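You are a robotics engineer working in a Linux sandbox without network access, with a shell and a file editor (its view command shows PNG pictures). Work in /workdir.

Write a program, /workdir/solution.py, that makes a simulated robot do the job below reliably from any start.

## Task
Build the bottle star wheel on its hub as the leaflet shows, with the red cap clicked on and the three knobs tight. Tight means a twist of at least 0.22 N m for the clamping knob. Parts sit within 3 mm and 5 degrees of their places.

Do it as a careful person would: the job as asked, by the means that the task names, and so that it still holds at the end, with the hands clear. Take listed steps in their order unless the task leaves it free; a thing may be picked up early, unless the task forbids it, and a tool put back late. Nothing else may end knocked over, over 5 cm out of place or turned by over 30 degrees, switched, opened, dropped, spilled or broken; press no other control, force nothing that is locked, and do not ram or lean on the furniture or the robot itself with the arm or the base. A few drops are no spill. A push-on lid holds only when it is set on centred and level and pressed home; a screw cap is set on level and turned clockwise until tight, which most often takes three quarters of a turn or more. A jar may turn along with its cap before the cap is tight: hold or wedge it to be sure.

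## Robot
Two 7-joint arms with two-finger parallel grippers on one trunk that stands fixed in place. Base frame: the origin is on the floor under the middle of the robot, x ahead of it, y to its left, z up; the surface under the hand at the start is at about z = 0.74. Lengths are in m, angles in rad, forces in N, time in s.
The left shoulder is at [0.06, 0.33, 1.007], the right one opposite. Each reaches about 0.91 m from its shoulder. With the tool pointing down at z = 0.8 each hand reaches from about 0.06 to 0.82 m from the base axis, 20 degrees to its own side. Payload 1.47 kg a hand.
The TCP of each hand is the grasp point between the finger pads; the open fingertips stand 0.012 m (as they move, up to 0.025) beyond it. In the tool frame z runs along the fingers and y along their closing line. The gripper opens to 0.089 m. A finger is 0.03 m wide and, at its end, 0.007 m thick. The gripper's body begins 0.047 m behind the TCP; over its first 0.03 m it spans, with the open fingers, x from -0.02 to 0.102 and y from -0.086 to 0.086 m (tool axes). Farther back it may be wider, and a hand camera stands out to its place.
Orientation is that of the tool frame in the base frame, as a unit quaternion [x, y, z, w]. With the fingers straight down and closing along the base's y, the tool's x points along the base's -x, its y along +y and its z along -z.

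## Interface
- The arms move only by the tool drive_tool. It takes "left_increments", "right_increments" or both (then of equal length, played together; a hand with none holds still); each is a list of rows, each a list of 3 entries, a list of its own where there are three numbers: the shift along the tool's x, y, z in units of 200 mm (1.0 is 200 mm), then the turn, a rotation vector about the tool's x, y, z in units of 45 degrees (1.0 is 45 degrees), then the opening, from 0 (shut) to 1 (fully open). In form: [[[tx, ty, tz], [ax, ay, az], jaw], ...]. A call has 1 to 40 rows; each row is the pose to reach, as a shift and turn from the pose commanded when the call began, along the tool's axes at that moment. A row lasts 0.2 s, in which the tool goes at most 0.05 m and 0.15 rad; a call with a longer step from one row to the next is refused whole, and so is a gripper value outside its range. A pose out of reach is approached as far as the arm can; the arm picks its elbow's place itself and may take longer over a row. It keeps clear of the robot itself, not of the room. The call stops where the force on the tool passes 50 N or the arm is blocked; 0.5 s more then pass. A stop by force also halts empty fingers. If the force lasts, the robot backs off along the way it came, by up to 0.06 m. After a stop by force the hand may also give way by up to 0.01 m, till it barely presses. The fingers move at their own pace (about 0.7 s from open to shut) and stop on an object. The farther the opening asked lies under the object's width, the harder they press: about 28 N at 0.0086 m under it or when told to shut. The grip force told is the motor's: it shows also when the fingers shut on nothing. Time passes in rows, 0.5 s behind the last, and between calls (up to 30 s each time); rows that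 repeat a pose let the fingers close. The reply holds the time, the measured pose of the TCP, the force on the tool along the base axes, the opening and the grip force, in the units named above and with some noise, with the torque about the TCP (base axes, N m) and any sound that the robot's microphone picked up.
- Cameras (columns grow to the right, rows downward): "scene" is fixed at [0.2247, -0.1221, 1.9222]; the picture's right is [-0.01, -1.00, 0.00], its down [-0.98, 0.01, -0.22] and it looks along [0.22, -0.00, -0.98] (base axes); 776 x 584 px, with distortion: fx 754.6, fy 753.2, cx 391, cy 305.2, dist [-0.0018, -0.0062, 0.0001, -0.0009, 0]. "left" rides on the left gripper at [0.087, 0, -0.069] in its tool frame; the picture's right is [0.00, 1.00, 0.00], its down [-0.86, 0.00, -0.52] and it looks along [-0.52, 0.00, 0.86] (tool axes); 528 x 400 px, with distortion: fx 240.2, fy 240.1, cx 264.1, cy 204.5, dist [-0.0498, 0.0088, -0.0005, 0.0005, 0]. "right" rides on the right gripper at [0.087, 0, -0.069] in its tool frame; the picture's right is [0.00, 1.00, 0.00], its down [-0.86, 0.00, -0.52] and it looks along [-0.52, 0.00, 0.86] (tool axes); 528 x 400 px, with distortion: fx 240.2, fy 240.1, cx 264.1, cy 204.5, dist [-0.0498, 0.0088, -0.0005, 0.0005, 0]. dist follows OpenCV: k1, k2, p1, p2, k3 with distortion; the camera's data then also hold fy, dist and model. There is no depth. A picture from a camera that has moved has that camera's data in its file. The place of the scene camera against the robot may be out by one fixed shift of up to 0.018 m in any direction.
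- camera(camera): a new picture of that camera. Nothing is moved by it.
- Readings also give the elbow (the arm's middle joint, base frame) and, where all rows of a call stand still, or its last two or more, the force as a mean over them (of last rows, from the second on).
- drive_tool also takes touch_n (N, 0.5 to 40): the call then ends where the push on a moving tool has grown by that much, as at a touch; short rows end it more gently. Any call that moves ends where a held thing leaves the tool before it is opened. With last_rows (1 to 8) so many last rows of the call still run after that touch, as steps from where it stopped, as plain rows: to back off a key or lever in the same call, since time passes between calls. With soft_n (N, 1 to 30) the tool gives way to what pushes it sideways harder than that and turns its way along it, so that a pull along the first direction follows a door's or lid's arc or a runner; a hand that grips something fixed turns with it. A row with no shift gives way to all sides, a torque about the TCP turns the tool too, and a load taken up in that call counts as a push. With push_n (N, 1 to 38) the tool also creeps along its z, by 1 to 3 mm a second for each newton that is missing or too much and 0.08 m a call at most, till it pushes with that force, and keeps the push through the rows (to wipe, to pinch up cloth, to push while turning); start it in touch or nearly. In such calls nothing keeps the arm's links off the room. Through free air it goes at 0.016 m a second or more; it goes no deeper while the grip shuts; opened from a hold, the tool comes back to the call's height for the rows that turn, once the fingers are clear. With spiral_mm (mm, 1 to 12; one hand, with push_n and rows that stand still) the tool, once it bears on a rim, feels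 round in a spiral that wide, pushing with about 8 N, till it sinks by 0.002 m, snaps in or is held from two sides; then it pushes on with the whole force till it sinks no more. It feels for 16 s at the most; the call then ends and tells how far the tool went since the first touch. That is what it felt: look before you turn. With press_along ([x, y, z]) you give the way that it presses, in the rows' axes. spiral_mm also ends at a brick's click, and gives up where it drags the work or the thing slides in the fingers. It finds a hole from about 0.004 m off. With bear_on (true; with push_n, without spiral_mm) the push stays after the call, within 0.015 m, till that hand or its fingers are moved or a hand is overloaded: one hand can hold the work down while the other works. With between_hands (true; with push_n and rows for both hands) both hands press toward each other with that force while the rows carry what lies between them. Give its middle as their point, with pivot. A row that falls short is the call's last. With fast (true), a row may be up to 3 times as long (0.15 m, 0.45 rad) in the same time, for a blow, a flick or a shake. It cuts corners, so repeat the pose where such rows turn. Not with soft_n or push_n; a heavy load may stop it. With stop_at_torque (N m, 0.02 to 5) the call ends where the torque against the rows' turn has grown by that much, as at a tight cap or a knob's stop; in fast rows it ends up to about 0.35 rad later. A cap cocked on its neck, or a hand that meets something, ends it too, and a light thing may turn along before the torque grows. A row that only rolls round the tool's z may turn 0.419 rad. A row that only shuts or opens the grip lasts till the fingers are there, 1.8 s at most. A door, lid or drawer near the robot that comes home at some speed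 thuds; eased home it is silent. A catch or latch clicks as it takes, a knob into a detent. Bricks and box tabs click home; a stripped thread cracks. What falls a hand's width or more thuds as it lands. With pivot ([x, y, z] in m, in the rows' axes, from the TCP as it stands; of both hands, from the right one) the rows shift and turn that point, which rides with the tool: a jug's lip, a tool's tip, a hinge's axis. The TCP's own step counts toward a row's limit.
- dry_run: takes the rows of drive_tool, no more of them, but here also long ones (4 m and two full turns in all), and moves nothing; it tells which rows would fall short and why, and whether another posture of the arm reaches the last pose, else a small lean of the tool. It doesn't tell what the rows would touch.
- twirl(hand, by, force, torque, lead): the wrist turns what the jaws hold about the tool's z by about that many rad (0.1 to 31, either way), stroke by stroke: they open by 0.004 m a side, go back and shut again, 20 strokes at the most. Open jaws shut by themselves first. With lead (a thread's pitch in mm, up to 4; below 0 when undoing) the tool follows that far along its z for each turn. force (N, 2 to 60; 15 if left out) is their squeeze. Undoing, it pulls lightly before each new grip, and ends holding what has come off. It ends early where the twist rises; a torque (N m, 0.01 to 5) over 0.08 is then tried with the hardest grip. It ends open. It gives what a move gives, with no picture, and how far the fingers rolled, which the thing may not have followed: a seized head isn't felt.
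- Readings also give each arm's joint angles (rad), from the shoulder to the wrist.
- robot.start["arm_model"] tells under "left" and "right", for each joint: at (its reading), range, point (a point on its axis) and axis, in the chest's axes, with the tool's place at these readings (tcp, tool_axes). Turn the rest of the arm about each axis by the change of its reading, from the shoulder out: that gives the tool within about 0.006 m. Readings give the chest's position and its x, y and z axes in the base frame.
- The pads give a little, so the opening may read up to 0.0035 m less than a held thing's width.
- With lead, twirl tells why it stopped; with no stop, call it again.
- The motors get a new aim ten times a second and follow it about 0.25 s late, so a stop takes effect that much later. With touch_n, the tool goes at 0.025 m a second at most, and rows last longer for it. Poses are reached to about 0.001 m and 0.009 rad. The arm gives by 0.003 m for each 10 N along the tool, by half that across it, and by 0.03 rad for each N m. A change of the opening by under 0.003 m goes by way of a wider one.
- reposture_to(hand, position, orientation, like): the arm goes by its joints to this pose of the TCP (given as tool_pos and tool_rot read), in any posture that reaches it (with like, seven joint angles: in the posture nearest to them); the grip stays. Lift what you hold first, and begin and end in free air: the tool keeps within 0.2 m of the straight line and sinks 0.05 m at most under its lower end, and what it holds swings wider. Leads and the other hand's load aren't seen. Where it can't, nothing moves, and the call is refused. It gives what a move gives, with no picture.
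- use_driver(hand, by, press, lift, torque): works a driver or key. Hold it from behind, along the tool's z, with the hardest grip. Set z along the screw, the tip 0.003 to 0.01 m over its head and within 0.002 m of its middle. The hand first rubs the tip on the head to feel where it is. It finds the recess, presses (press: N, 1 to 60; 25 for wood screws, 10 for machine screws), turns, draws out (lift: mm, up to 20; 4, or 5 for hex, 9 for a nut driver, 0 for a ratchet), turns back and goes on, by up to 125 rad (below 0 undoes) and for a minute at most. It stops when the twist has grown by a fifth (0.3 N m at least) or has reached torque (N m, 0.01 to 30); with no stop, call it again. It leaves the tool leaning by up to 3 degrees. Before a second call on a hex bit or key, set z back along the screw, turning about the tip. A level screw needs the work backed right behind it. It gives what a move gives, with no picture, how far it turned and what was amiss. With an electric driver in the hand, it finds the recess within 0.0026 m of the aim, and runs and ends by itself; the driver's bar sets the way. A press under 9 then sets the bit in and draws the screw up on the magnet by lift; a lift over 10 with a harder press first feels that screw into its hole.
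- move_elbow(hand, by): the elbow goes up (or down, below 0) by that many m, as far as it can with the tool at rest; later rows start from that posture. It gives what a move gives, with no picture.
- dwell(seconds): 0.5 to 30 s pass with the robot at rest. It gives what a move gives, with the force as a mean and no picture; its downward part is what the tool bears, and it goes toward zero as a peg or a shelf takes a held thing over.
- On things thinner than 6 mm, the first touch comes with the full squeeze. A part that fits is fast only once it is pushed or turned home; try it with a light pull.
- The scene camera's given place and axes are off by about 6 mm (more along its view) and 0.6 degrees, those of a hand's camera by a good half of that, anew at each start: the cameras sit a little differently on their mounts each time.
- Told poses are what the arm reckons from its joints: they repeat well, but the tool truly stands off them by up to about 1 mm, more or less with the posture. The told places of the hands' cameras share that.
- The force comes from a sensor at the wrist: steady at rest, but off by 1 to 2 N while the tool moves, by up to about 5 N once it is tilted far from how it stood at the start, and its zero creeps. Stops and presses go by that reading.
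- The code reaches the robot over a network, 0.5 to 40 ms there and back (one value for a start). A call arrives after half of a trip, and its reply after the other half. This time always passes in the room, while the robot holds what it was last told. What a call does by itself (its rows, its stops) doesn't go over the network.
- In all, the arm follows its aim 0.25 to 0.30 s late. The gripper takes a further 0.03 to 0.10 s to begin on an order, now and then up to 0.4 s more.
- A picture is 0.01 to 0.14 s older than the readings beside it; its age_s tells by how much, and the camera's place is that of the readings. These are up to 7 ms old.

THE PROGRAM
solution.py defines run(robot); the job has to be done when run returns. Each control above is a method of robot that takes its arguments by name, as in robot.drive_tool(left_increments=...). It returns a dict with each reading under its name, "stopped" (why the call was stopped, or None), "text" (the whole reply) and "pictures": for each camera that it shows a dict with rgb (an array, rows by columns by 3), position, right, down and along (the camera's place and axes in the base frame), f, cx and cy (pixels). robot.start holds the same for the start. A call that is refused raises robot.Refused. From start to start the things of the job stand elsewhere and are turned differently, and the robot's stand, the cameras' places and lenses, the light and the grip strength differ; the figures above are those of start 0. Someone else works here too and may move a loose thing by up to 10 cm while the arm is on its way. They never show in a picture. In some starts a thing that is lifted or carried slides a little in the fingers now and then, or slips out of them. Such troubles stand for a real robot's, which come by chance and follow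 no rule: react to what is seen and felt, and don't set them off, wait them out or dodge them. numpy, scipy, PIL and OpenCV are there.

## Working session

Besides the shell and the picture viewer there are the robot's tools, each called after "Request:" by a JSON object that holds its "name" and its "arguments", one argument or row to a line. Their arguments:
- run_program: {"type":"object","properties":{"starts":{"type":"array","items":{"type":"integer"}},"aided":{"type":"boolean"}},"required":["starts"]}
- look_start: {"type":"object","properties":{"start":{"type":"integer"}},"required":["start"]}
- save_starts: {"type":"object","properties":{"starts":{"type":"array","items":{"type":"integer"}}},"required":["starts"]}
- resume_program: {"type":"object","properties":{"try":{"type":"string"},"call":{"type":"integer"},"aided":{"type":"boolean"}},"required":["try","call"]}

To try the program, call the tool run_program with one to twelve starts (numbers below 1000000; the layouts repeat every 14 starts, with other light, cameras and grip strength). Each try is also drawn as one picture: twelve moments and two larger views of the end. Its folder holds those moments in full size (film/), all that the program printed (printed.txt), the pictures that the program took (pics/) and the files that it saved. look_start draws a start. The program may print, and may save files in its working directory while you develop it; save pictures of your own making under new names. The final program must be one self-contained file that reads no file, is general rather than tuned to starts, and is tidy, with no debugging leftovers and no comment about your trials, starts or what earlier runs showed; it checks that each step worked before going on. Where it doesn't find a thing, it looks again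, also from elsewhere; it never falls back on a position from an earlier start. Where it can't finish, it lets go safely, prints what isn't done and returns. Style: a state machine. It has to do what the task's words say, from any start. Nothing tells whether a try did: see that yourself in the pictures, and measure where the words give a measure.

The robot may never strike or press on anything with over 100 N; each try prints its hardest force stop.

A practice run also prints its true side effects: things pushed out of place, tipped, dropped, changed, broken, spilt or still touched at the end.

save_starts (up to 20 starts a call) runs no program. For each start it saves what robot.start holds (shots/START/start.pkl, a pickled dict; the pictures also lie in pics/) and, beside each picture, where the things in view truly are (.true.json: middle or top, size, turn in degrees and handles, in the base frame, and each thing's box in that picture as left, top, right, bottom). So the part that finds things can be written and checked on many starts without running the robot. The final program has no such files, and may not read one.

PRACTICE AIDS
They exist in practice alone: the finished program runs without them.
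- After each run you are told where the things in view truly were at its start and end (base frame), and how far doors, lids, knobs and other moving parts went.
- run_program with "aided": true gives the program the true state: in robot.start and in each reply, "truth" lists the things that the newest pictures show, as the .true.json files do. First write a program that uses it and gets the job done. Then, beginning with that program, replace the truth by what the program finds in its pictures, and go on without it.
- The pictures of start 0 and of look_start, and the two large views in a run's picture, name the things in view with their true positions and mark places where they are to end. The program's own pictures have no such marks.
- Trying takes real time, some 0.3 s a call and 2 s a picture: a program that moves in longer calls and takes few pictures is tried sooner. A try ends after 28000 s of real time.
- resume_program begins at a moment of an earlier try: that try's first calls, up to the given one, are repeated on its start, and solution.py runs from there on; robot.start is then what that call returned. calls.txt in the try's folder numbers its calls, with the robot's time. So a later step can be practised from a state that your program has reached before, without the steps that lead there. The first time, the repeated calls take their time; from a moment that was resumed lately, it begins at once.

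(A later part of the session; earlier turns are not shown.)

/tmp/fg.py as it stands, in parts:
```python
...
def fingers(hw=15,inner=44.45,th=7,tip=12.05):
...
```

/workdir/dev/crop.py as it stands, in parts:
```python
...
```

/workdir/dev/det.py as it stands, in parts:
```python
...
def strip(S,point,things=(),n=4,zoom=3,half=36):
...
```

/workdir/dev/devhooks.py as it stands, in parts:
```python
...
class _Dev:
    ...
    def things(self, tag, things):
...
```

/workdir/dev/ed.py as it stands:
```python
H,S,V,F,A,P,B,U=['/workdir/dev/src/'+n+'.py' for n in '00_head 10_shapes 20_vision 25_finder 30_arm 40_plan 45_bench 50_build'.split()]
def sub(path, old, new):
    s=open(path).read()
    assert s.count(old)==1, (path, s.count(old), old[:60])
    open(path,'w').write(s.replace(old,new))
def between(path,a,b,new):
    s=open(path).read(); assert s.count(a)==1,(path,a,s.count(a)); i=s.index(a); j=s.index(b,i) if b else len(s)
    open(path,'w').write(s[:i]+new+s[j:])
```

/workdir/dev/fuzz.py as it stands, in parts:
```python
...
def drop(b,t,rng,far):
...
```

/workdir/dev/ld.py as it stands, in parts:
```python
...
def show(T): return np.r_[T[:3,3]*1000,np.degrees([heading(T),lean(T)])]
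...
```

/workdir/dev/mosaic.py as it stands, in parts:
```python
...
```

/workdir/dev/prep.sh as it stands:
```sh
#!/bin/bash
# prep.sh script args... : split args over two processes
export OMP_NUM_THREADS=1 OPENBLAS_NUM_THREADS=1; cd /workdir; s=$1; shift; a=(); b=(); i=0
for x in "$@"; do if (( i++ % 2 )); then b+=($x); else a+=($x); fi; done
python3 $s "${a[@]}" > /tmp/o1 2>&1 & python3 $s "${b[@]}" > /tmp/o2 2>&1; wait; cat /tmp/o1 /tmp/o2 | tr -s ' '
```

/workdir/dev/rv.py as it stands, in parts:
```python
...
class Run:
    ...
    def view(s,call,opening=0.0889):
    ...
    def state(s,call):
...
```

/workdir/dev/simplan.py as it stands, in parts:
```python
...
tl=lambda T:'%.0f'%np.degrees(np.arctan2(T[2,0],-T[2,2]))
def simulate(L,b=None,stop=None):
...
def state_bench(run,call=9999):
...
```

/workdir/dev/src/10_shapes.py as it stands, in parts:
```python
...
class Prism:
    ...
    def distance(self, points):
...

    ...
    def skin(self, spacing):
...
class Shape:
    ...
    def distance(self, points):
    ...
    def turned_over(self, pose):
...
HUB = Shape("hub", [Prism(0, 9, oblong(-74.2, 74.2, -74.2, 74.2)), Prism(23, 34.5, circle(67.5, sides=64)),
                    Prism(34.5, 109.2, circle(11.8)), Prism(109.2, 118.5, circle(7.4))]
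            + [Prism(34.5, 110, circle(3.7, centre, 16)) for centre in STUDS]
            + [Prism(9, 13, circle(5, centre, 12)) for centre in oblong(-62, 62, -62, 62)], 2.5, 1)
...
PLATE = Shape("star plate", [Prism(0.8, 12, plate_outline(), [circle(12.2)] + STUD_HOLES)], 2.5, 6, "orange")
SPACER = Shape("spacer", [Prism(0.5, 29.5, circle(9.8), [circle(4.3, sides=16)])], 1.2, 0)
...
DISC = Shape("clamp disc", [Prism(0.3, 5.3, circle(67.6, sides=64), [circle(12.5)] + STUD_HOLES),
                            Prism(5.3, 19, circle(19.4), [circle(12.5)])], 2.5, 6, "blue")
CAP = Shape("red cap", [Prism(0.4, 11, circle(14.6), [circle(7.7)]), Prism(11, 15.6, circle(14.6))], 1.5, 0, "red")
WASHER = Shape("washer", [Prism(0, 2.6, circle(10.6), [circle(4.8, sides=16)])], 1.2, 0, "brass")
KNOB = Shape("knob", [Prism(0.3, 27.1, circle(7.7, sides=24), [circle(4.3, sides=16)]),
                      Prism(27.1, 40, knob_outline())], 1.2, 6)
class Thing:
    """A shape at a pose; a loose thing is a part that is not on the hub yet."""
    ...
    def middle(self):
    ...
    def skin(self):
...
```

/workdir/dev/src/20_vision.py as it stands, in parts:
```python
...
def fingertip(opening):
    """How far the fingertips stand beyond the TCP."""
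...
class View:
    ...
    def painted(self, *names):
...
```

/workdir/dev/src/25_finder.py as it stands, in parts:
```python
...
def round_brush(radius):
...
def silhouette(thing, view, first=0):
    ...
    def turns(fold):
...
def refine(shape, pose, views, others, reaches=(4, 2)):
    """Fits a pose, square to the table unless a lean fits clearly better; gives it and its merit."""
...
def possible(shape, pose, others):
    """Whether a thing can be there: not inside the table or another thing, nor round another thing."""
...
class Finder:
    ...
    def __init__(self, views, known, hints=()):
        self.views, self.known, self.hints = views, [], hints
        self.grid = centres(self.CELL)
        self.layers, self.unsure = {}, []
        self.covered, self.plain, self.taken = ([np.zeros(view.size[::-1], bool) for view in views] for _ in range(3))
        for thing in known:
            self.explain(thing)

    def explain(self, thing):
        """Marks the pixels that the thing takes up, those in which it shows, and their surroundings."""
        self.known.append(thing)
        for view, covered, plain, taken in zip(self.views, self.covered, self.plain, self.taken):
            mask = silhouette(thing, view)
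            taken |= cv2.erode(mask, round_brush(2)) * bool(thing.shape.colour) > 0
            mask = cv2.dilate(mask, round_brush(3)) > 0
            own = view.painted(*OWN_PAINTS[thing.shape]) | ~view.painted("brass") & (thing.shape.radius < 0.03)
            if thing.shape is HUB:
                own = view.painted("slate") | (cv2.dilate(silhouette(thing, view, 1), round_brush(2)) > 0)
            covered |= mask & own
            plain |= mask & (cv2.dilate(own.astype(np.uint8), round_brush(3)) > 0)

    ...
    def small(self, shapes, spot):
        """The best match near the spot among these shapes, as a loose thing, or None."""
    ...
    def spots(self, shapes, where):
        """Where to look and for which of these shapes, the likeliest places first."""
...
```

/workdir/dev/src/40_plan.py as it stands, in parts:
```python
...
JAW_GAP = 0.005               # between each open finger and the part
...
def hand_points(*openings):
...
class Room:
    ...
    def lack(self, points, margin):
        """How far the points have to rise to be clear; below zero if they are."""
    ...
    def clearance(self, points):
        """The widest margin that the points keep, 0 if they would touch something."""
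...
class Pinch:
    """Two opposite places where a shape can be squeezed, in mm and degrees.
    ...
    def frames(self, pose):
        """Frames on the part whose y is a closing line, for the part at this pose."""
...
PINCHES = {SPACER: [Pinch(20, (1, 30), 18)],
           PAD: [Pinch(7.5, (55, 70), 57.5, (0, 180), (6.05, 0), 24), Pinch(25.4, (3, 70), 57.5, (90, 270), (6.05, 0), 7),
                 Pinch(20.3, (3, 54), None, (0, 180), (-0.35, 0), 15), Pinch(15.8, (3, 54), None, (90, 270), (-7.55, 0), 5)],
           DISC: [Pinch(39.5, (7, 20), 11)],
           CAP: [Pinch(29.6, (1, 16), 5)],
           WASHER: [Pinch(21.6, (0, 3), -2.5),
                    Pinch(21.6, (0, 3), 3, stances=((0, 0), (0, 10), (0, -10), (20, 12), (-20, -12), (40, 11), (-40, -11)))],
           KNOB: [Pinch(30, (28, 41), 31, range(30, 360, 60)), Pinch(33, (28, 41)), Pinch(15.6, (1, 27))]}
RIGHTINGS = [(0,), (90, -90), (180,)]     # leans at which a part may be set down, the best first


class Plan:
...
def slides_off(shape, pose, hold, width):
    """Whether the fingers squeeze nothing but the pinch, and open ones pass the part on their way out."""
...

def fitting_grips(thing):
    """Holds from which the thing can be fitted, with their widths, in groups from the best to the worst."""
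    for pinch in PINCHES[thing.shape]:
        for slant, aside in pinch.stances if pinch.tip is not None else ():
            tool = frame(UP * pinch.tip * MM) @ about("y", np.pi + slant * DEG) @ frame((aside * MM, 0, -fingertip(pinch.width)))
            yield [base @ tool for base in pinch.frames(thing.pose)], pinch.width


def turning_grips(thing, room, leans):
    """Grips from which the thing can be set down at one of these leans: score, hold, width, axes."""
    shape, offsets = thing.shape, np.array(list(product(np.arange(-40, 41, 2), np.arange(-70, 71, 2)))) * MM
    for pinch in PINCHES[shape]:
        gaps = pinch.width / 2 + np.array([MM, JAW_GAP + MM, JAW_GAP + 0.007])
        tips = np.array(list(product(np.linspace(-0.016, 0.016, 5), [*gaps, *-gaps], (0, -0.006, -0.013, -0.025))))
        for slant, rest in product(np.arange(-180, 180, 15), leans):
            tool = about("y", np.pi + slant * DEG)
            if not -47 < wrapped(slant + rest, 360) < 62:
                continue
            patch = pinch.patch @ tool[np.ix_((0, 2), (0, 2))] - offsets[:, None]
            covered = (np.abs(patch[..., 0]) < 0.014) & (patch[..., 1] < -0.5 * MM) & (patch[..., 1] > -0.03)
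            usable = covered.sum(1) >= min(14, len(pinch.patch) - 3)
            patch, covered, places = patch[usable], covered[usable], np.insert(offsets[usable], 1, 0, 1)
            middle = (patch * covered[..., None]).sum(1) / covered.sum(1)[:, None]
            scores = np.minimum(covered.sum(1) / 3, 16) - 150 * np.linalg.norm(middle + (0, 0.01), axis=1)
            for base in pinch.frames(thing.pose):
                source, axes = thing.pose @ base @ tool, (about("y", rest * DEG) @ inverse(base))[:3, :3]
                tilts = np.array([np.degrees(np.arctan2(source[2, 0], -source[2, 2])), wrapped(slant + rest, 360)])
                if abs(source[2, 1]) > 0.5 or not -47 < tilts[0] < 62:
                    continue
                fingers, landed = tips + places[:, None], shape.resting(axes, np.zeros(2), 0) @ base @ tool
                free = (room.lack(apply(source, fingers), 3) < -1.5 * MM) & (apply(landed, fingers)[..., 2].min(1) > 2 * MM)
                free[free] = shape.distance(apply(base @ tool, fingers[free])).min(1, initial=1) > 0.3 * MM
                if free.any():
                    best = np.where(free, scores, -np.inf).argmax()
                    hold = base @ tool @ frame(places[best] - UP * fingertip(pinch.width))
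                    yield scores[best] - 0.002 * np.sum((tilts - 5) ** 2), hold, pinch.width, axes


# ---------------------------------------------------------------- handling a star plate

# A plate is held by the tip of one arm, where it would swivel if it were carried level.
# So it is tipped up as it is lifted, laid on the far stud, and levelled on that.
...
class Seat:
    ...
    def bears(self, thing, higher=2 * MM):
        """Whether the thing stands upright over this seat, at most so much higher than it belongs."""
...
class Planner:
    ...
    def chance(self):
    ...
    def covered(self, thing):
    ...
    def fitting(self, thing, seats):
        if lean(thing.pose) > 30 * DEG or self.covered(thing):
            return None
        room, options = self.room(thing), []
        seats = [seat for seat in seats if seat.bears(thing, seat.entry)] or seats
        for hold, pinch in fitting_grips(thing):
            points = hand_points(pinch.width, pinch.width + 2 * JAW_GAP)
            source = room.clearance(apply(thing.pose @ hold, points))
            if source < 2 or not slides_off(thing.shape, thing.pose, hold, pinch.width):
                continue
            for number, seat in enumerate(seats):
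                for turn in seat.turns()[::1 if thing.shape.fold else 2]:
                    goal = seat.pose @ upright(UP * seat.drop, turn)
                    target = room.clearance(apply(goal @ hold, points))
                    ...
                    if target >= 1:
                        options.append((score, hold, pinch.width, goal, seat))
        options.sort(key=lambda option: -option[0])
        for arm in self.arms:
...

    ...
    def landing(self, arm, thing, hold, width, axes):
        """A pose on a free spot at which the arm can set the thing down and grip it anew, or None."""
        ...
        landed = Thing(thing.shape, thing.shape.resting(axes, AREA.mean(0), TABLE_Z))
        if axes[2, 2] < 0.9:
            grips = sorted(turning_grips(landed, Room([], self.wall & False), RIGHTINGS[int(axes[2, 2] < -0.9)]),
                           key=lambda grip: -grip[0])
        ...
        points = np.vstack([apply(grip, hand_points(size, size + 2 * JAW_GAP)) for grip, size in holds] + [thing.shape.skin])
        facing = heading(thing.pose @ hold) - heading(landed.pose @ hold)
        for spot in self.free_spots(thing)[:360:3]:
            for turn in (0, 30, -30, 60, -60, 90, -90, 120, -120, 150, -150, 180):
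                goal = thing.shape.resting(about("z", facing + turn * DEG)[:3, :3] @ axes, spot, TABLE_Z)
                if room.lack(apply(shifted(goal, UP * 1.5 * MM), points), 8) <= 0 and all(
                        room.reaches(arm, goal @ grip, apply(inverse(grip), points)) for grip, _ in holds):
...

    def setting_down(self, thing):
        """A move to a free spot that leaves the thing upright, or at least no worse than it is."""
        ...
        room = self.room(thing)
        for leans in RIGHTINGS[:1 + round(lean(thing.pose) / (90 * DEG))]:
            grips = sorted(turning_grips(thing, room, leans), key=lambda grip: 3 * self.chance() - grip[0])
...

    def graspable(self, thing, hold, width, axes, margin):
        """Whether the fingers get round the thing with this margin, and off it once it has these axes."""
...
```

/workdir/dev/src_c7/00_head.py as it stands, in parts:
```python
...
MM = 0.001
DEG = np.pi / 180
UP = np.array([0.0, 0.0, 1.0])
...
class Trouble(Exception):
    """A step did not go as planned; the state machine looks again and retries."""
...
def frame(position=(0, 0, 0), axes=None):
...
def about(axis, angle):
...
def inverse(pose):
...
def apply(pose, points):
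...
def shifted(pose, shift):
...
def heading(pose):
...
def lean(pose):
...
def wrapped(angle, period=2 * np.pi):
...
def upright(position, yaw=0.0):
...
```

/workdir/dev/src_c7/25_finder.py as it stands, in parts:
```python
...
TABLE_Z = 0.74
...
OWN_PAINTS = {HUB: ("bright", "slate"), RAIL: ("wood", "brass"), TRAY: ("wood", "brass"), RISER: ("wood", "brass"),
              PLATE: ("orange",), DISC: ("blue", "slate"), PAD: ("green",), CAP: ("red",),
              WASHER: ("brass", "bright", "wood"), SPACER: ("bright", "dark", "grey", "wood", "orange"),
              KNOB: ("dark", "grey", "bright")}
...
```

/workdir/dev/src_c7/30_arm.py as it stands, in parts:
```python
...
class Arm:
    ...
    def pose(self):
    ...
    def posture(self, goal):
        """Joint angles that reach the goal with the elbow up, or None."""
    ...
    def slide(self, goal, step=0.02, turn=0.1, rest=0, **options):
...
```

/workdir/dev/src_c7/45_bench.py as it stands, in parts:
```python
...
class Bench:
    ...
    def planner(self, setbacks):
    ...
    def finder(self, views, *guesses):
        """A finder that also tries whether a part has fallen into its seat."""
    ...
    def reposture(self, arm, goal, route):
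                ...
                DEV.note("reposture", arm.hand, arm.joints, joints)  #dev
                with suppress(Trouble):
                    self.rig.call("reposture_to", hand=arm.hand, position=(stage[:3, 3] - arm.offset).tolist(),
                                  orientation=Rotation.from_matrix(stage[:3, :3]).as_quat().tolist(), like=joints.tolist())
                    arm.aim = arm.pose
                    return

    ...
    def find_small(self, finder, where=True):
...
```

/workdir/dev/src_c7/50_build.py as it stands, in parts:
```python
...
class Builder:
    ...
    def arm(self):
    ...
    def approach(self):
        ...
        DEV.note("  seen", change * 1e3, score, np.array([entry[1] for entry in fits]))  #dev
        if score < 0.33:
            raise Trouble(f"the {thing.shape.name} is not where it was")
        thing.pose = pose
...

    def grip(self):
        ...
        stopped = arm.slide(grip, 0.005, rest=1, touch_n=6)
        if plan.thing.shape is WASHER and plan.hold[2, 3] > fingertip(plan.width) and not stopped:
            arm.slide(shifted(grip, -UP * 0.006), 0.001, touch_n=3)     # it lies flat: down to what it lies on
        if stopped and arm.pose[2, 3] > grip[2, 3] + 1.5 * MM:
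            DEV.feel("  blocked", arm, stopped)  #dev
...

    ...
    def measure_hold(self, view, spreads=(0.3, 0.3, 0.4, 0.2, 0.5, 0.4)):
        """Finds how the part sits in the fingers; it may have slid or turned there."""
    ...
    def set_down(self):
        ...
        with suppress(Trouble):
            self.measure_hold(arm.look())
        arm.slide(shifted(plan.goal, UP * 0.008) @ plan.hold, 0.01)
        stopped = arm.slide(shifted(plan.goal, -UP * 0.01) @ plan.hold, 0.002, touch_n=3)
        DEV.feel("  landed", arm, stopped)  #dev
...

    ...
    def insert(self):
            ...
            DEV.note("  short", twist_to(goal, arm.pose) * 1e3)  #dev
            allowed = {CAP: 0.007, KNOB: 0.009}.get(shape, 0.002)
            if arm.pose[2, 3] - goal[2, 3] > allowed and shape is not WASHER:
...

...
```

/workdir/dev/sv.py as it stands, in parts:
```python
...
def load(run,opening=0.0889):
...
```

```bash
cd /workdir; cat > /tmp/e2.py <<'EOF'
exec(open('/workdir/dev/ed.py').read())
between(P,'''def fitting_grips(thing):''','''def turning_grips''','''def fitting_grips(thing):
    """Grips from which the thing can be fitted: rank, hold, width."""
    ways = [(pinch, *stance) for pinch in PINCHES[thing.shape] if pinch.tip is not None for stance in pinch.stances]
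    for rank, (pinch, slant, aside) in enumerate(ways):
        tool = frame(UP * pinch.tip * MM) @ about("y", np.pi + slant * DEG) @ frame((aside * MM, 0, -fingertip(pinch.width)))
        for base in pinch.frames(thing.pose):
            if abs((thing.pose @ base)[2, 1]) < 0.55 and lean(thing.pose @ base @ tool) > 130 * DEG:
                yield rank, base @ tool, pinch.width


''')
between(P,'''        if lean(thing.pose) > 30 * DEG or self.covered(thing):''','''        options.sort(key=lambda option: -option[0])''','''        if lean(thing.pose) > 30 * DEG and thing.shape is not WASHER or self.covered(thing):
            return None
        room, options = self.room(thing), []
        seats = [seat for seat in seats if seat.bears(thing, seat.entry)] or seats
        for rank, hold, width in fitting_grips(thing):
            points = hand_points(width, width + 2 * JAW_GAP)
            source = room.clearance(apply(thing.pose @ hold, points))
            if source < 2 or not slides_off(thing.shape, thing.pose, hold, width):
                continue
            for number, seat in enumerate(seats):
                for turn in seat.turns()[::1 if thing.shape.fold else 2]:
                    goal = seat.pose @ upright(UP * seat.drop, turn)
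                    target = room.clearance(apply(goal @ hold, points))
                    swing = abs(wrapped(heading(goal @ hold) - heading(thing.pose @ hold)))
                    score = min(source, 5) + min(target, 5) + (source + target) / 8 - 0.4 * swing
                    score -= 2 * min(rank, 1 + rank / 4) + 0.5 * number + 4 * abs((thing.pose @ hold)[2, 1]) + self.chance()
                    if target >= 1:
                        options.append((score, hold, width, goal, seat))
''')
sub(U,'''        if plan.thing.shape is WASHER and plan.hold[2, 3] > fingertip(plan.width) and not stopped:
            arm.slide(shifted(grip, -UP * 0.006), 0.001, touch_n=3)     # it lies flat: down to what it lies on
''','''        if plan.thing.shape is WASHER and apply(inverse(plan.hold), WASHER.middle)[2] > fingertip(plan.width) and not stopped:
            arm.slide(shifted(grip, -UP * 0.006), 0.001, touch_n=3)     # down to what it lies on
''')
sub(U,'''            allowed = {CAP: 0.007, KNOB: 0.009}.get(shape, 0.002)''','''            allowed = {WASHER: 0.005, CAP: 0.007, KNOB: 0.009}.get(shape, 0.002)''')
sub(U,'''                self.measure_hold(arm.look())
                seated = lean(self.load.pose) < 8 * DEG and self.load.pose[2, 3] < plan.goal[2, 3] + 0.005
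''','''                with suppress(Trouble):
                    self.measure_hold(arm.look())
                held = arm.pose @ inverse(plan.hold)
                seated = lean(held) < 12 * DEG and held[2, 3] < plan.goal[2, 3] + 0.007
''')
sub(U,'''        if score < 0.33:
            raise Trouble(f"the {thing.shape.name} is not where it was")''','''        if score < 0.33 or not possible(thing.shape, pose, [other for other in others if other.shape is thing.shape]):
            raise Trouble(f"the {thing.shape.name} is not where it was")''')
EOF
python3 /tmp/e2.py; cat > /tmp/w4.py <<'EOF'
_n=__name__; __name__='x'; exec(open('/workdir/dev/simplan.py').read())
def look(run,c0,c1,sc,drop,point=None):
    R=Run(run); b=state_bench(run,sc); R.mounts.update(b.rig.mounts); b.things=[t for t in b.things if not (t.loose and drop(t))]
    V=[R.view(c) for c in R.files if c0<=c<=c1]; t0=time.time(); F=b.finder(V); n=len(b.things)
    DEV.things=lambda *a:None
    b.find_small(F,True if point is None else np.linalg.norm(F.grid-point,axis=2)<0.14)
    print(run,c0,len(V),'%.0fs'%(time.time()-t0),[(t.shape.name,show(t.pose).round(1).tolist(),round(t.merit,2)) for t in b.things[n:]],len(b.unsure),flush=True)
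    t0=time.time()
    for t in b.things[n:]:
        p=b.planner(0).fitting(t,b.seats()) if t.shape is b.seats()[0].shape else None
        p=p or b.planner(0).setting_down(t)
        print('    plan',p and (p.arm.hand,bool(p.seat),'lean %.0f'%(lean(p.goal)/DEG),tl(t.pose@p.hold),tl(p.goal@p.hold),(inverse(p.hold)[:3,3]*1e3).round(1)),'%.1fs'%(time.time()-t0))
W=lambda t:t.shape is WASHER
if sys.argv[1]=='a':
    look('026_start19',727,736,714,lambda t:W(t) and t.middle[1]<0,(0.38,-0.02))
    look('026_start19',737,801,714,W)
    look('026_start21',702,714,689,lambda t:W(t) and t.middle[1]<-0.05,(0.36,-0.07))
    look('026_start21',775,838,760,W)
else:
    look('026_start17',783,793,770,lambda t:W(t) and t.middle[1]<-0.15,(0.40,-0.167))
    look('026_start17',851,918,850,W)
    look('026_start24',665,675,652,lambda t:W(t) and t.middle[1]<-0.05,(0.536,-0.05))
    look('026_start24',676,743,652,W)
    look('026_start22',600,610,610,lambda t:t.shape is CAP,(0.43,-0.27))
    look('026_start22',624,632,632,lambda t:t.shape is CAP,(0.5,-0.2))
    look('026_start22',647,655,655,lambda t:t.shape is CAP,(0.53,-0.2))
    look('026_start22',670,677,672,lambda t:t.shape is CAP,(0.53,-0.2))
EOF
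dev/prep.sh /tmp/w4.py a b
```

```text
026_start19 727 3 2s [('washer', [377.4, -15.9, 756.9, 105.6, 64.1], np.float64(0.65))] 0
 plan None 10.0s
026_start19 737 28 8s [('washer', [380.0, 82.6, 758.7, 0.5, 0.0], np.float64(0.77)), ('washer', [380.0, 29.4, 758.7, 5.6, 0.0], np.float64(0.77)), ('washer', [377.4, -16.3, 757.3, 91.3, 63.3], np.float64(0.6))] 0
 plan ('right', True, 'lean 0', '-0', '-0', array([-0. , 0. , 22.5])) 6.7s
 plan ('right', True, 'lean 0', '0', '-0', array([-0. , -0. , 22.5])) 12.7s
 plan None 23.1s
026_start21 702 3 1s [('washer', [361.9, -82.8, 742.6, -4.4, 17.9], np.float64(0.71))] 0
 plan None 1.1s
026_start21 775 28 6s [('washer', [361.9, -82.9, 743.9, -7.8, 23.2], np.float64(0.73))] 0
 plan None 1.1s
026_start17 783 3 4s [('washer', [400.0, -130.2, 740.0, -5.5, 0.0], np.float64(0.81))] 0
 plan ('right', True, 'lean 0', '0', '-0', array([-10., -0., 28.])) 0.7s
026_start17 851 28 5s [('washer', [400.4, -130.7, 739.6, -7.2, 0.0], np.float64(0.84))] 0
 plan ('right', True, 'lean 0', '-0', '-0', array([-10., 0., 28.])) 0.5s
026_start24 665 3 5s [] 2
026_start24 676 28 9s [('washer', [330.1, -19.7, 758.6, -0.7, 0.0], np.float64(0.74)), ('washer', [330.1, 33.3, 758.5, -0.8, 0.0], np.float64(0.68))] 2
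 plan ('right', True, 'lean 0', '0', '-0', array([-0. , 0. , 22.5])) 6.2s
 plan ('right', True, 'lean 0', '0', '-0', array([-0. , 0. , 22.5])) 12.4s
026_start22 600 3 2s [('red cap', [431.0, -272.1, 753.6, 65.7, 86.1], np.float64(0.74))] 0
 plan ('right', False, 'lean 90', '4', '-0', array([-8. , -0. , 20.7])) 1.2s
026_start22 624 3 2s [('red cap', [499.5, -186.8, 755.1, 171.4, 90.0], np.float64(0.64))] 0
 plan ('right', False, 'lean 0', '-30', '60', array([-16. , -0. , 28.7])) 0.3s
026_start22 647 3 2s [('red cap', [540.2, -217.1, 754.9, -130.7, 90.0], np.float64(0.71))] 0
 plan ('right', False, 'lean 90', '0', '-0', array([-8. , 0. , 14.7])) 0.8s
026_start22 670 3 2s [('red cap', [533.7, -213.0, 756.6, -179.1, 177.0], np.float64(0.69))] 0
 plan None 22.1s
```

```bash
cd /workdir; cat > /tmp/w5.py <<'EOF'
exec(open('/tmp/w4.py').read().split('def look')[0])
def dbg(run,sc,pose,drop):
    b=state_bench(run,sc); b.things=[t for t in b.things if not (t.loose and drop(t))]; t=Thing(WASHER,pose,True); b.things.append(t); P=b.planner(0); room=P.room(t); seats=b.seats(); out={}
    print('lowest',t.skin[:,2].min())
    for rank,hold,width in fitting_grips(t):
        pts=hand_points(width,width+2*JAW_GAP); T=t.pose@hold; l=room.lack(apply(T,pts),2); so=slides_off(WASHER,t.pose,hold,width)
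        tg=max(room.clearance(apply(s.pose@upright(UP*s.drop,a)@hold,pts)) for s in seats for a in s.turns()[::2])
        out.setdefault(rank,[]).append('%.1f%s t%d %s/%.0f'%(l*1e3,'' if so else 'X',tg,tl(T),T[2,1]*57))
    for r in out: print(r,*sorted(out[r],key=lambda s:float(s.split()[0].strip('X')))[:5],sep=' | ')
def mk(x,y,z,yaw,le,run,c0,c1,sc):
    R=Run(run); R.mounts.update(R.state(sc)['mounts']); V=[R.view(c) for c in R.files if c0<=c<=c1]
    return max((refine(WASHER,frame(np.array([x,y,z])*1e-3,(upright(0,a*DEG)@about('y',le*DEG))[:3,:3]),V,[]) for a in range(0,360,20)),key=lambda e:e[1])[0]
W=lambda t:t.shape is WASHER
dbg('026_start19',714,mk(377.4,-16,757,0,64,'026_start19',727,736,714),lambda t:W(t) and t.middle[1]<0)
dbg('026_start21',760,mk(362,-83,744,0,22,'026_start21',839,847,760),W)
EOF
python3 /tmp/w5.py
```

```text
lowest 0.7483697411462085
4 | 11.5 t5 -41/13 | 14.1 t5 -38/25 | 14.4 t5 -42/0 | 21.1 t5 -41/-13 | 24.7 t5 -38/-25
5 | 11.5 t5 41/-13 | 14.1 t5 38/-25 | 14.4 t5 42/-0 | 21.1 t5 41/13 | 24.7 t5 38/25
6 | 2.3 t5 -21/13 | 6.2 t5 -18/25 | 10.0 t5 -22/0 | 18.1 t5 -21/-13 | 18.1 t5 -18/-25
7 | 2.3 t5 21/-13 | 6.2 t5 18/-25 | 10.0 t5 22/-0 | 18.1 t5 21/13 | 18.1 t5 18/25
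lowest 0.7404196974403989
0 | 44.7 t5 21/0 | 45.8 t5 20/-5 | 46.2 t5 20/5 | 47.0 t5 -0/-20 | 47.0 t5 -0/20
1 | 39.5 t5 21/0 | 41.0 t5 20/-5 | 41.1 t5 20/5 | 41.8 t5 -0/-20 | 41.8 t5 -0/20
2 | 19.6 t5 20/-5 | 25.9 t5 21/0 | 34.2 t5 20/5 | 34.3 t5 18/-10 | 39.4 t5 18/10
3 | 40.8 t5 -15/14 | 41.7 t5 -11/-18 | 41.8 t5 -0/-20 | 42.1 t5 -6/-20 | 42.5 t5 -18/10
4 | 34.4 t5 -1/0 | 35.8 t5 -0/-5 | 35.8 t5 -0/5 | 37.2 t5 2/10 | 37.6 t5 2/-10
5 | 34.4 t5 1/0 | 35.8 t5 0/-5 | 35.8 t5 0/5 | 37.2 t5 -2/-10 | 37.6 t5 -2/10
6 | 30.3 t5 20/5 | 30.4 t5 19/0 | 33.3 t5 20/-5 | 33.4 t5 22/10 | 36.1 t5 22/-10
7 | 30.3 t5 -20/-5 | 30.4 t5 -19/0 | 33.3 t5 -20/5 | 33.4 t5 -22/-10 | 36.1 t5 -22/10
```

```bash
cd /workdir; cat > /tmp/e3.py <<'EOF'
exec(open('/workdir/dev/ed.py').read())
sub(P,'''           WASHER: [Pinch(21.6, (0, 3), -2.5),
                    Pinch(21.6, (0, 3), 3, stances=((0, 0), (0, 10), (0, -10), (20, 12), (-20, -12), (40, 11), (-40, -11)))],''',
'''           WASHER: [Pinch(21.6, (0, 3), -2.5), Pinch(21.6, (0, 3), 3, stances=((0, 0), (0, 10), (0, -10), (20, 12), (-20, -12)))],''')
sub(P,'''            if abs((thing.pose @ base)[2, 1]) < 0.55 and lean(thing.pose @ base @ tool) > 130 * DEG:
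                yield rank, base @ tool, pinch.width
''','''            yield rank, base @ tool, pinch.width
''')
sub(P,'''lean(thing.pose) > 30 * DEG and thing.shape is not WASHER or self.covered''','''lean(thing.pose) > 30 * DEG or self.covered''')
sub(P,'''RIGHTINGS = [(0,), (90, -90), (180,)]     # leans at which a part may be set down, the best first
''','''RIGHTINGS = [(0,), (90, -90), (180,)]     # leans at which a part may be set down, the best first
TOPPLING = [(50, -50)]                    # a washer is let go aslant, and falls flat
''')
sub(P,'''        for leans in RIGHTINGS[:1 + round(lean(thing.pose) / (90 * DEG))]:''','''        for leans in TOPPLING if thing.shape is WASHER else RIGHTINGS[:1 + round(lean(thing.pose) / (90 * DEG))]:''')
sub(P,'''        if axes[2, 2] < 0.9:
''','''        if axes[2, 2] < 0.1:
''')
sub(P,'''            for number, seat in enumerate(seats):
                for turn in seat.turns()[::1 if thing.shape.fold else 2]:''','''            for number, seat in enumerate(seats):
                for turn in seat.turns()[::1 if thing.shape.fold else 2 + 2 * (rank > 0)]:''')
EOF
python3 /tmp/e3.py; cat > /tmp/w5.py <<'EOF'
exec(open('/tmp/w4.py').read().split("W=lambda")[0])
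W=lambda t:t.shape is WASHER
look('026_start19',727,736,714,lambda t:W(t) and t.middle[1]<0,(0.38,-0.02))
b=state_bench('026_start21',860); w=[t for t in b.things if t.loose and W(t)][0]
print([(t.shape.name,(t.middle-w.middle).round(3)*1e3,t.moves) for t in b.things if np.linalg.norm((t.middle-w.middle)[:2])<0.12])
b=state_bench('026_start22',672); t=[t for t in b.things if t.shape is CAP][0]; t.pose=CAP.turned_over(t.pose); P=b.planner(0); room=P.room(t)
print([(o.shape.name,(o.middle-t.middle).round(3)*1e3,o.moves) for o in b.things if np.linalg.norm((t.middle-o.middle)[:2])<0.12])
for leans in RIGHTINGS:
    grips=sorted(turning_grips(t,room,leans),key=lambda g:-g[0]); print(leans,len(grips))
    for g in grips[:6]:
        T=t.pose@g[1]
        print('  %.1f'%g[0], tl(T), inverse(g[1])[:3,3].round(4), [a.hand for a in b.arms if a.posture(T) is not None], P.graspable(t,*g[1:],2), slides_off(CAP,t.pose,g[1],g[2]), slides_off(CAP,frame(axes=g[3]),g[1],g[2]), P.landing(b.arms[0],t,*g[1:]) is not None)
EOF
python3 /tmp/w5.py
```

```text
026_start19 727 3 2s [('washer', [377.4, -15.9, 756.9, 105.6, 64.1], np.float64(0.65))] 0
    plan ('right', False, 'lean 50', '-4', '10', array([-4.,  0., 21.])) 0.7s
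[('pad', array([106.,  -2.,  64.]), 1), ('rail', array([-33.,  18.,   3.]), 0), ('washer', array([0., 0., 0.]), 0)]
[('pad', array([47., 94., 62.]), 1), ('knob', array([-63.,  85.,  13.]), 0), ('red cap', array([0., 0., 0.]), 3)]
(0,) 0
(90, -90) 24
  -2.9 60 [-0.   -0.    0.02] [] True True True True
  -2.9 60 [-0.   -0.    0.02] ['right'] True True True True
  -2.9 60 [-0.    0.    0.02] [] True True True True
  -2.9 60 [-0.    0.    0.02] ['right'] True True True True
  -2.9 60 [-0.   -0.    0.02] ['left'] True True True True
  -2.9 60 [-0.   -0.    0.02] ['right'] False True True True
(180,) 192
  10.3 0 [0.   0.   0.01] ['right'] True True True False
  10.3 0 [0.   0.   0.01] ['right'] True True True False
  10.3 0 [0.   0.   0.01] ['right'] True True True False
  10.3 0 [0.   0.   0.01] ['right'] True True True False
  10.3 0 [0.   0.   0.01] [] True True True False
  10.3 0 [0.   0.   0.01] ['right'] True True True False
```

```bash
cd /workdir; cat > /tmp/e4.py <<'EOF'
exec(open('/workdir/dev/ed.py').read())
between(P,'''                free = (room.lack(apply(source, fingers), 3)''','''

# ---------------------------------------------------------------- handling a star''','''                drops = np.maximum(2 * MM - apply(landed, fingers)[..., 2].min(1), 0)     # only a part that is to lie may drop
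                free = (room.lack(apply(source, fingers), 3) < -1.5 * MM) & (drops <= 8 * MM * bool(rest))
                free[free] = shape.distance(apply(base @ tool, fingers[free])).min(1, initial=1) > 0.3 * MM
                if free.any():
                    ranks = np.where(free, scores - drops / MM, -np.inf)
                    hold = base @ tool @ frame(places[ranks.argmax()] - UP * fingertip(pinch.width))
                    yield ranks.max() - 0.002 * np.sum((tilts - 5) ** 2), hold, pinch.width, axes
''')
sub(P,'''        facing = heading(thing.pose @ hold) - heading(landed.pose @ hold)
''','''        facing = heading(thing.pose @ hold) - heading(landed.pose @ hold)
        floor = TABLE_Z + max(0, TABLE_Z - apply(landed.pose, points)[:, 2].min())
''')
sub(P,'''[:3, :3] @ axes, spot, TABLE_Z)
''','''[:3, :3] @ axes, spot, floor)
''')
EOF
python3 /tmp/e4.py; cat > /tmp/w5.py <<'EOF'
exec(open('/tmp/w4.py').read().split("W=lambda")[0])
W=lambda t:t.shape is WASHER
look('026_start21',839,847,860,W,(0.36,-0.07))
b=state_bench('026_start22',672); t=[t for t in b.things if t.shape is CAP][0]; t.pose=CAP.turned_over(t.pose); t.moves=0
simulate(8,b,WASHER)
b=state_bench('026_start16',1053)
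for t in b.things: t.moves=0
simulate(2,b,DISC)
EOF
python3 /tmp/w5.py; sed -n '/def landing/,/return None$/p' dev/src/40_plan.py | tail -3
```

```text
026_start21 839 3 1s [('washer', [361.9, -83.0, 743.7, -1.1, 15.7], np.float64(0.75))] 0
    plan ('right', True, 'lean 0', '16', '20', array([-13. ,  -0. ,  27.8])) 0.5s
8 R:cap[180>90 w30 tilt 60>-30 [ 53 -21] to [ 46 -21]] R:cap[90>0 w30 tilt -30>60 [ 46 -21] to [ 50 -19]] 3 2s
2 L:pad[90>0 w20 tilt -30>60 [46 13] to [46 13]] 2 1s
            holds += islice(((grip[1], grip[2]) for grip in grips if slides_off(thing.shape, landed.pose, *grip[1:3])), 1)
            if len(holds) == 1:
                return None
```

```bash
cd /workdir; grep "PLAN.*spacer\|TROUBLE\|DROP\|small spacer" runs/026_start20/log.txt | cut -c1-120 | head -24; cat > /tmp/w5.py <<'EOF'
exec(open('/tmp/w4.py').read().split("W=lambda")[0])
W=lambda t:t.shape is WASHER
R=Run('026_start24'); b=state_bench('026_start24',652); R.mounts.update(b.rig.mounts); b.things=[t for t in b.things if not (t.loose and W(t) and t.middle[1]<-0.05)]
V=[R.view(c) for c in R.files if 665<=c<=675]; F=b.finder(V)
for (spot,sh),_ in zip(F.spots((WASHER,),np.linalg.norm(F.grid-(0.536,-0.05),axis=2)<0.14),range(8)):
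    t=F.small(sh,spot); print(spot*1e3,t and (show(t.pose),t.merit))
print(refine(WASHER,upright((0.53,-0.05,0.866)),V,F.known)[1])
EOF
python3 /tmp/w5.py; python3 dev/crop.py a.png 026_start24:665:675:530,-50,866
```

```text
112 166 small spacer [ 449.1 -296.6 748.2 -89.4 90. ] 0.544
112 166 small spacer [412.7 201.3 743.8 -3. 0. ] 0.762
112 166 small spacer [ 460.9 -288.4 739.3 -0.9 0. ] 0.707
118 213 small spacer [ 449. -296.4 749.2 -90.3 90. ] 0.684
126 230 DROP knob in lift [ 462.56 -210. 819.69] F [ 0.4 -0.5 -0.8] Tq [0.06 0.08 0. ] op 31.6 25.4 None
128 232 TROUBLE the knob was held up or lost on its way 
203 367 PLAN right spacer [412.7 201.3 743.8 -3. 0. ] -> [ 622.5 -199.4 787.5 0. 0. ] seat w 20 droop 0 tool [412.7 201.
213 382 DROP spacer in align [447.94 133.8 887.76] F [ 0.3 -0.6 0. ] Tq [0.08 0.04 0.01] op 19.7 26.0 None
215 384 TROUBLE the right arm did not arrive: the held thing left the tool 
226 400 small spacer [441.1 155.5 759.2 -7.4 101.4] 0.431
226 400 PLAN right spacer [ 461. -288. 739.8 1.7 0. ] -> [ 570. -374. 740. 1.7 0. ] table w 20 droop 0 tool [ 469. -288.
243 425 PLAN right spacer [ 570.8 -373.7 740.1 1.2 0.2] -> [ 622.5 -199.4 787.5 0. 0. ] seat w 20 droop 0 tool [ 570.7 -
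265 453 PLAN left spacer [ 449.6 -295.9 749.9 -88.6 90. ] -> [ 534. -32. 740. -108.9 0. ] table w 20 droop 0 tool [ 421.
286 488 PLAN right spacer [ 535.2 -32.1 740. -134.6 0.2] -> [ 559.5 -163.1 787.5 -120. 0. ] seat w 20 droop 0 tool [535.
319 543 DROP pad in set_down [525.14 54.2 917.56] F [ 0.2 -0.3 -0.1] Tq [0.05 0.02 0.01] op 25.8 25.5 None
321 546 TROUBLE the right arm did not arrive: the held thing left the tool 
331 562 TROUBLE there is no way to fit a spacer 
397 640 small spacer [440.2 155.3 752.3 -10.8 90. ] 0.518
412 691 small spacer [440.4 155.1 752.3 -9.7 90. ] 0.448
412 691 TROUBLE there is no way to fit a spacer 
482 777 small spacer [442.3 155.2 752.6 -1. 90. ] 0.533
496 828 small spacer [440.9 154.5 755.3 169.6 90. ] 0.448
496 828 TROUBLE there is no way to fit a spacer 
561 903 small spacer [440.6 154.8 753.2 167.5 90. ] 0.52
[572.04 -49.51] (array([572.71, -51.08, 839.28, 104.82,  33.12]), np.float64(0.014168420553129708))
[509.03 -13.15] None
[509.05 -85.9 ] (array([508.89, -84.98, 836.46, -10.62,  19.43]), np.float64(0.0195472384814572))
0.06989897396365602
```

View /workdir/view/a.png

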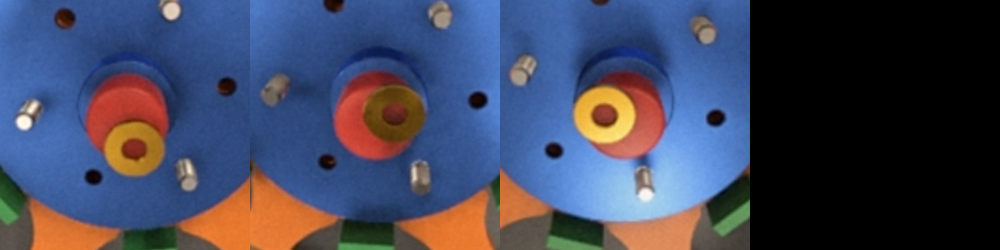

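```bash
cd /workdir; cat > /tmp/e5.py <<'EOF'
exec(open('/workdir/dev/ed.py').read())
between(F,'''            own = view.painted(*OWN_PAINTS[thing.shape]) |''','''            covered |= mask & own''','''            own, whole = view.painted(*OWN_PAINTS[thing.shape]), thing.shape.radius < 0.03
            if thing.shape is HUB:
                own, whole = view.painted("slate"), cv2.dilate(silhouette(thing, view, 1 + self.begun), round_brush(2)) > 0
            own |= whole & ~view.painted("red", "brass", "green")
''')
sub(F,'''        self.layers, self.unsure = {}, []
''','''        self.layers, self.unsure = {}, []
        self.begun = any(thing.shape is PLATE and not thing.loose for thing in known)     # the hub's flange is hidden
''')
EOF
python3 /tmp/e5.py; cat > /tmp/w5.py <<'EOF'
exec(open('/tmp/w4.py').read().split("W=lambda")[0])
W=lambda t:t.shape is WASHER
if sys.argv[1]=='a':
    look('026_start24',665,675,652,lambda t:W(t) and t.middle[1]<-0.05,(0.536,-0.05))
    look('026_start24',676,743,652,W)
else:
    Sp=lambda t:t.shape is SPACER and t.middle[1]>0.1
    look('026_start20',216,226,203,Sp,(0.448,0.134))
    look('026_start20',332,397,331,Sp)
    look('026_start20',398,406,331,Sp,(0.44,0.155))
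EOF
dev/prep.sh /tmp/w5.py a b;  python3 dev/crop.py a.png 026_start20:216:226:441,155,757 026_start20:398:406:441,155,757
```

```text
026_start24 665 3 6s [('washer', [538.6, -52.6, 866.5, -7.9, 0.0], np.float64(0.71))] 0
 plan ('right', True, 'lean 0', '0', '-0', array([ 0., 0., 28.])) 2.4s
026_start24 676 28 11s [('washer', [330.1, -19.7, 758.6, -0.7, 0.0], np.float64(0.74)), ('washer', [330.1, 33.3, 758.5, -0.8, 0.0], np.float64(0.68)), ('washer', [538.1, -52.2, 866.7, -36.9, 0.0], np.float64(0.7))] 0
 plan ('right', True, 'lean 0', '0', '-0', array([-0. , 0. , 22.5])) 3.1s
 plan ('right', True, 'lean 0', '0', '-0', array([-0. , 0. , 22.5])) 6.5s
 plan ('right', True, 'lean 0', '-0', '-0', array([ 0., -0., 28.])) 8.9s
026_start20 216 3 2s [('spacer', [445.3, 179.9, 754.0, -81.9, 57.5], np.float64(0.69))] 0
 plan ('right', False, 'lean 0', '-12', '45', array([-14., -0., 37.])) 0.5s
026_start20 332 28 8s [('spacer', [446.2, 179.4, 754.5, -101.9, 55.7], np.float64(0.65))] 0
 plan ('right', False, 'lean 0', '4', '60', array([-18., 0., 31.])) 0.5s
026_start20 398 3 2s [('spacer', [445.8, 179.0, 754.5, -85.5, 55.1], np.float64(0.77))] 0
 plan ('right', False, 'lean 0', '-10', '45', array([-14., -0., 35.])) 0.5s
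```

View /workdir/view/a.png

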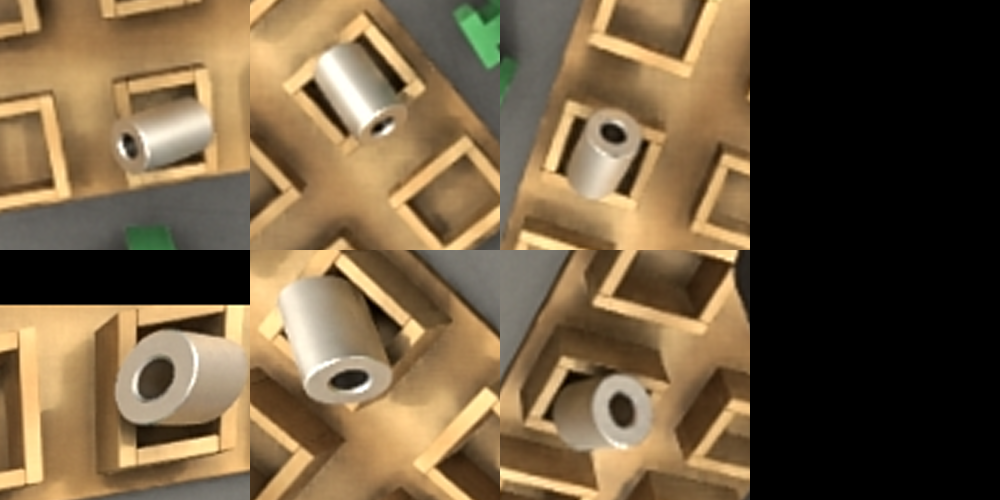

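```bash
cd /workdir; time dev/prep.sh dev/t_all.py 025_start70 025_start71 026_start16 026_start17 025_start74 026_start19 026_start20 026_start21 026_start22 025_start79 026_start24 025_start81 025_start82 025_start83 020_start45 020_start47 020_start49 020_start50 020_start52 020_start54 021_start63 021_start68 2>&1 | cut -c1-250
```

```text
Still running in the background as job /tmp/bash_jobs.1000/2486f06dc66e (pid 9255).
```

```bash
cat /tmp/bash_jobs.1000/2486f06dc66e/stdout /tmp/bash_jobs.1000/2486f06dc66e/stderr | sed 's/np.float64//g'
```

```text
025_start70 L 0 16 54s min merit 0.48 BAD [('pad', array([337., 140., 755.]), (0.48))]
026_start16 L 2 16 57s min merit 0.44 BAD []
025_start74 L 4 16 54s min merit 0.49 BAD []
026_start20 L 6 16 42s min merit 0.54 BAD []
026_start22 L 8 16 49s min merit 0.53 BAD []
026_start24 L 10 16 51s min merit 0.55 BAD []
025_start82 L 12 16 67s min merit 0.42 BAD []
020_start45 L 3 16 49s min merit 0.60 BAD []
020_start49 L 7 16 90s min merit 0.47 BAD []
020_start52 L 10 16 49s min merit 0.45 BAD []
021_start63 L 7 16 65s min merit 0.53 BAD []
025_start71 L 1 16 55s min merit 0.59 BAD []
026_start17 L 3 16 86s min merit 0.46 BAD []
026_start19 L 5 16 50s min merit 0.59 BAD []
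026_start21 L 7 16 90s min merit 0.47 BAD []
025_start79 L 9 16 56s min merit 0.57 BAD []
025_start81 L 11 16 64s min merit 0.55 BAD []
025_start83 L 13 16 54s min merit 0.45 BAD []
020_start47 L 5 16 56s min merit 0.50 BAD []
020_start50 L 8 16 59s min merit 0.53 BAD []
020_start54 L 12 16 62s min merit 0.44 BAD []
021_start68 L 12 16 42s min merit 0.50 BAD []

real	11m22.102s
user	21m8.965s
sys	0m3.967s
```

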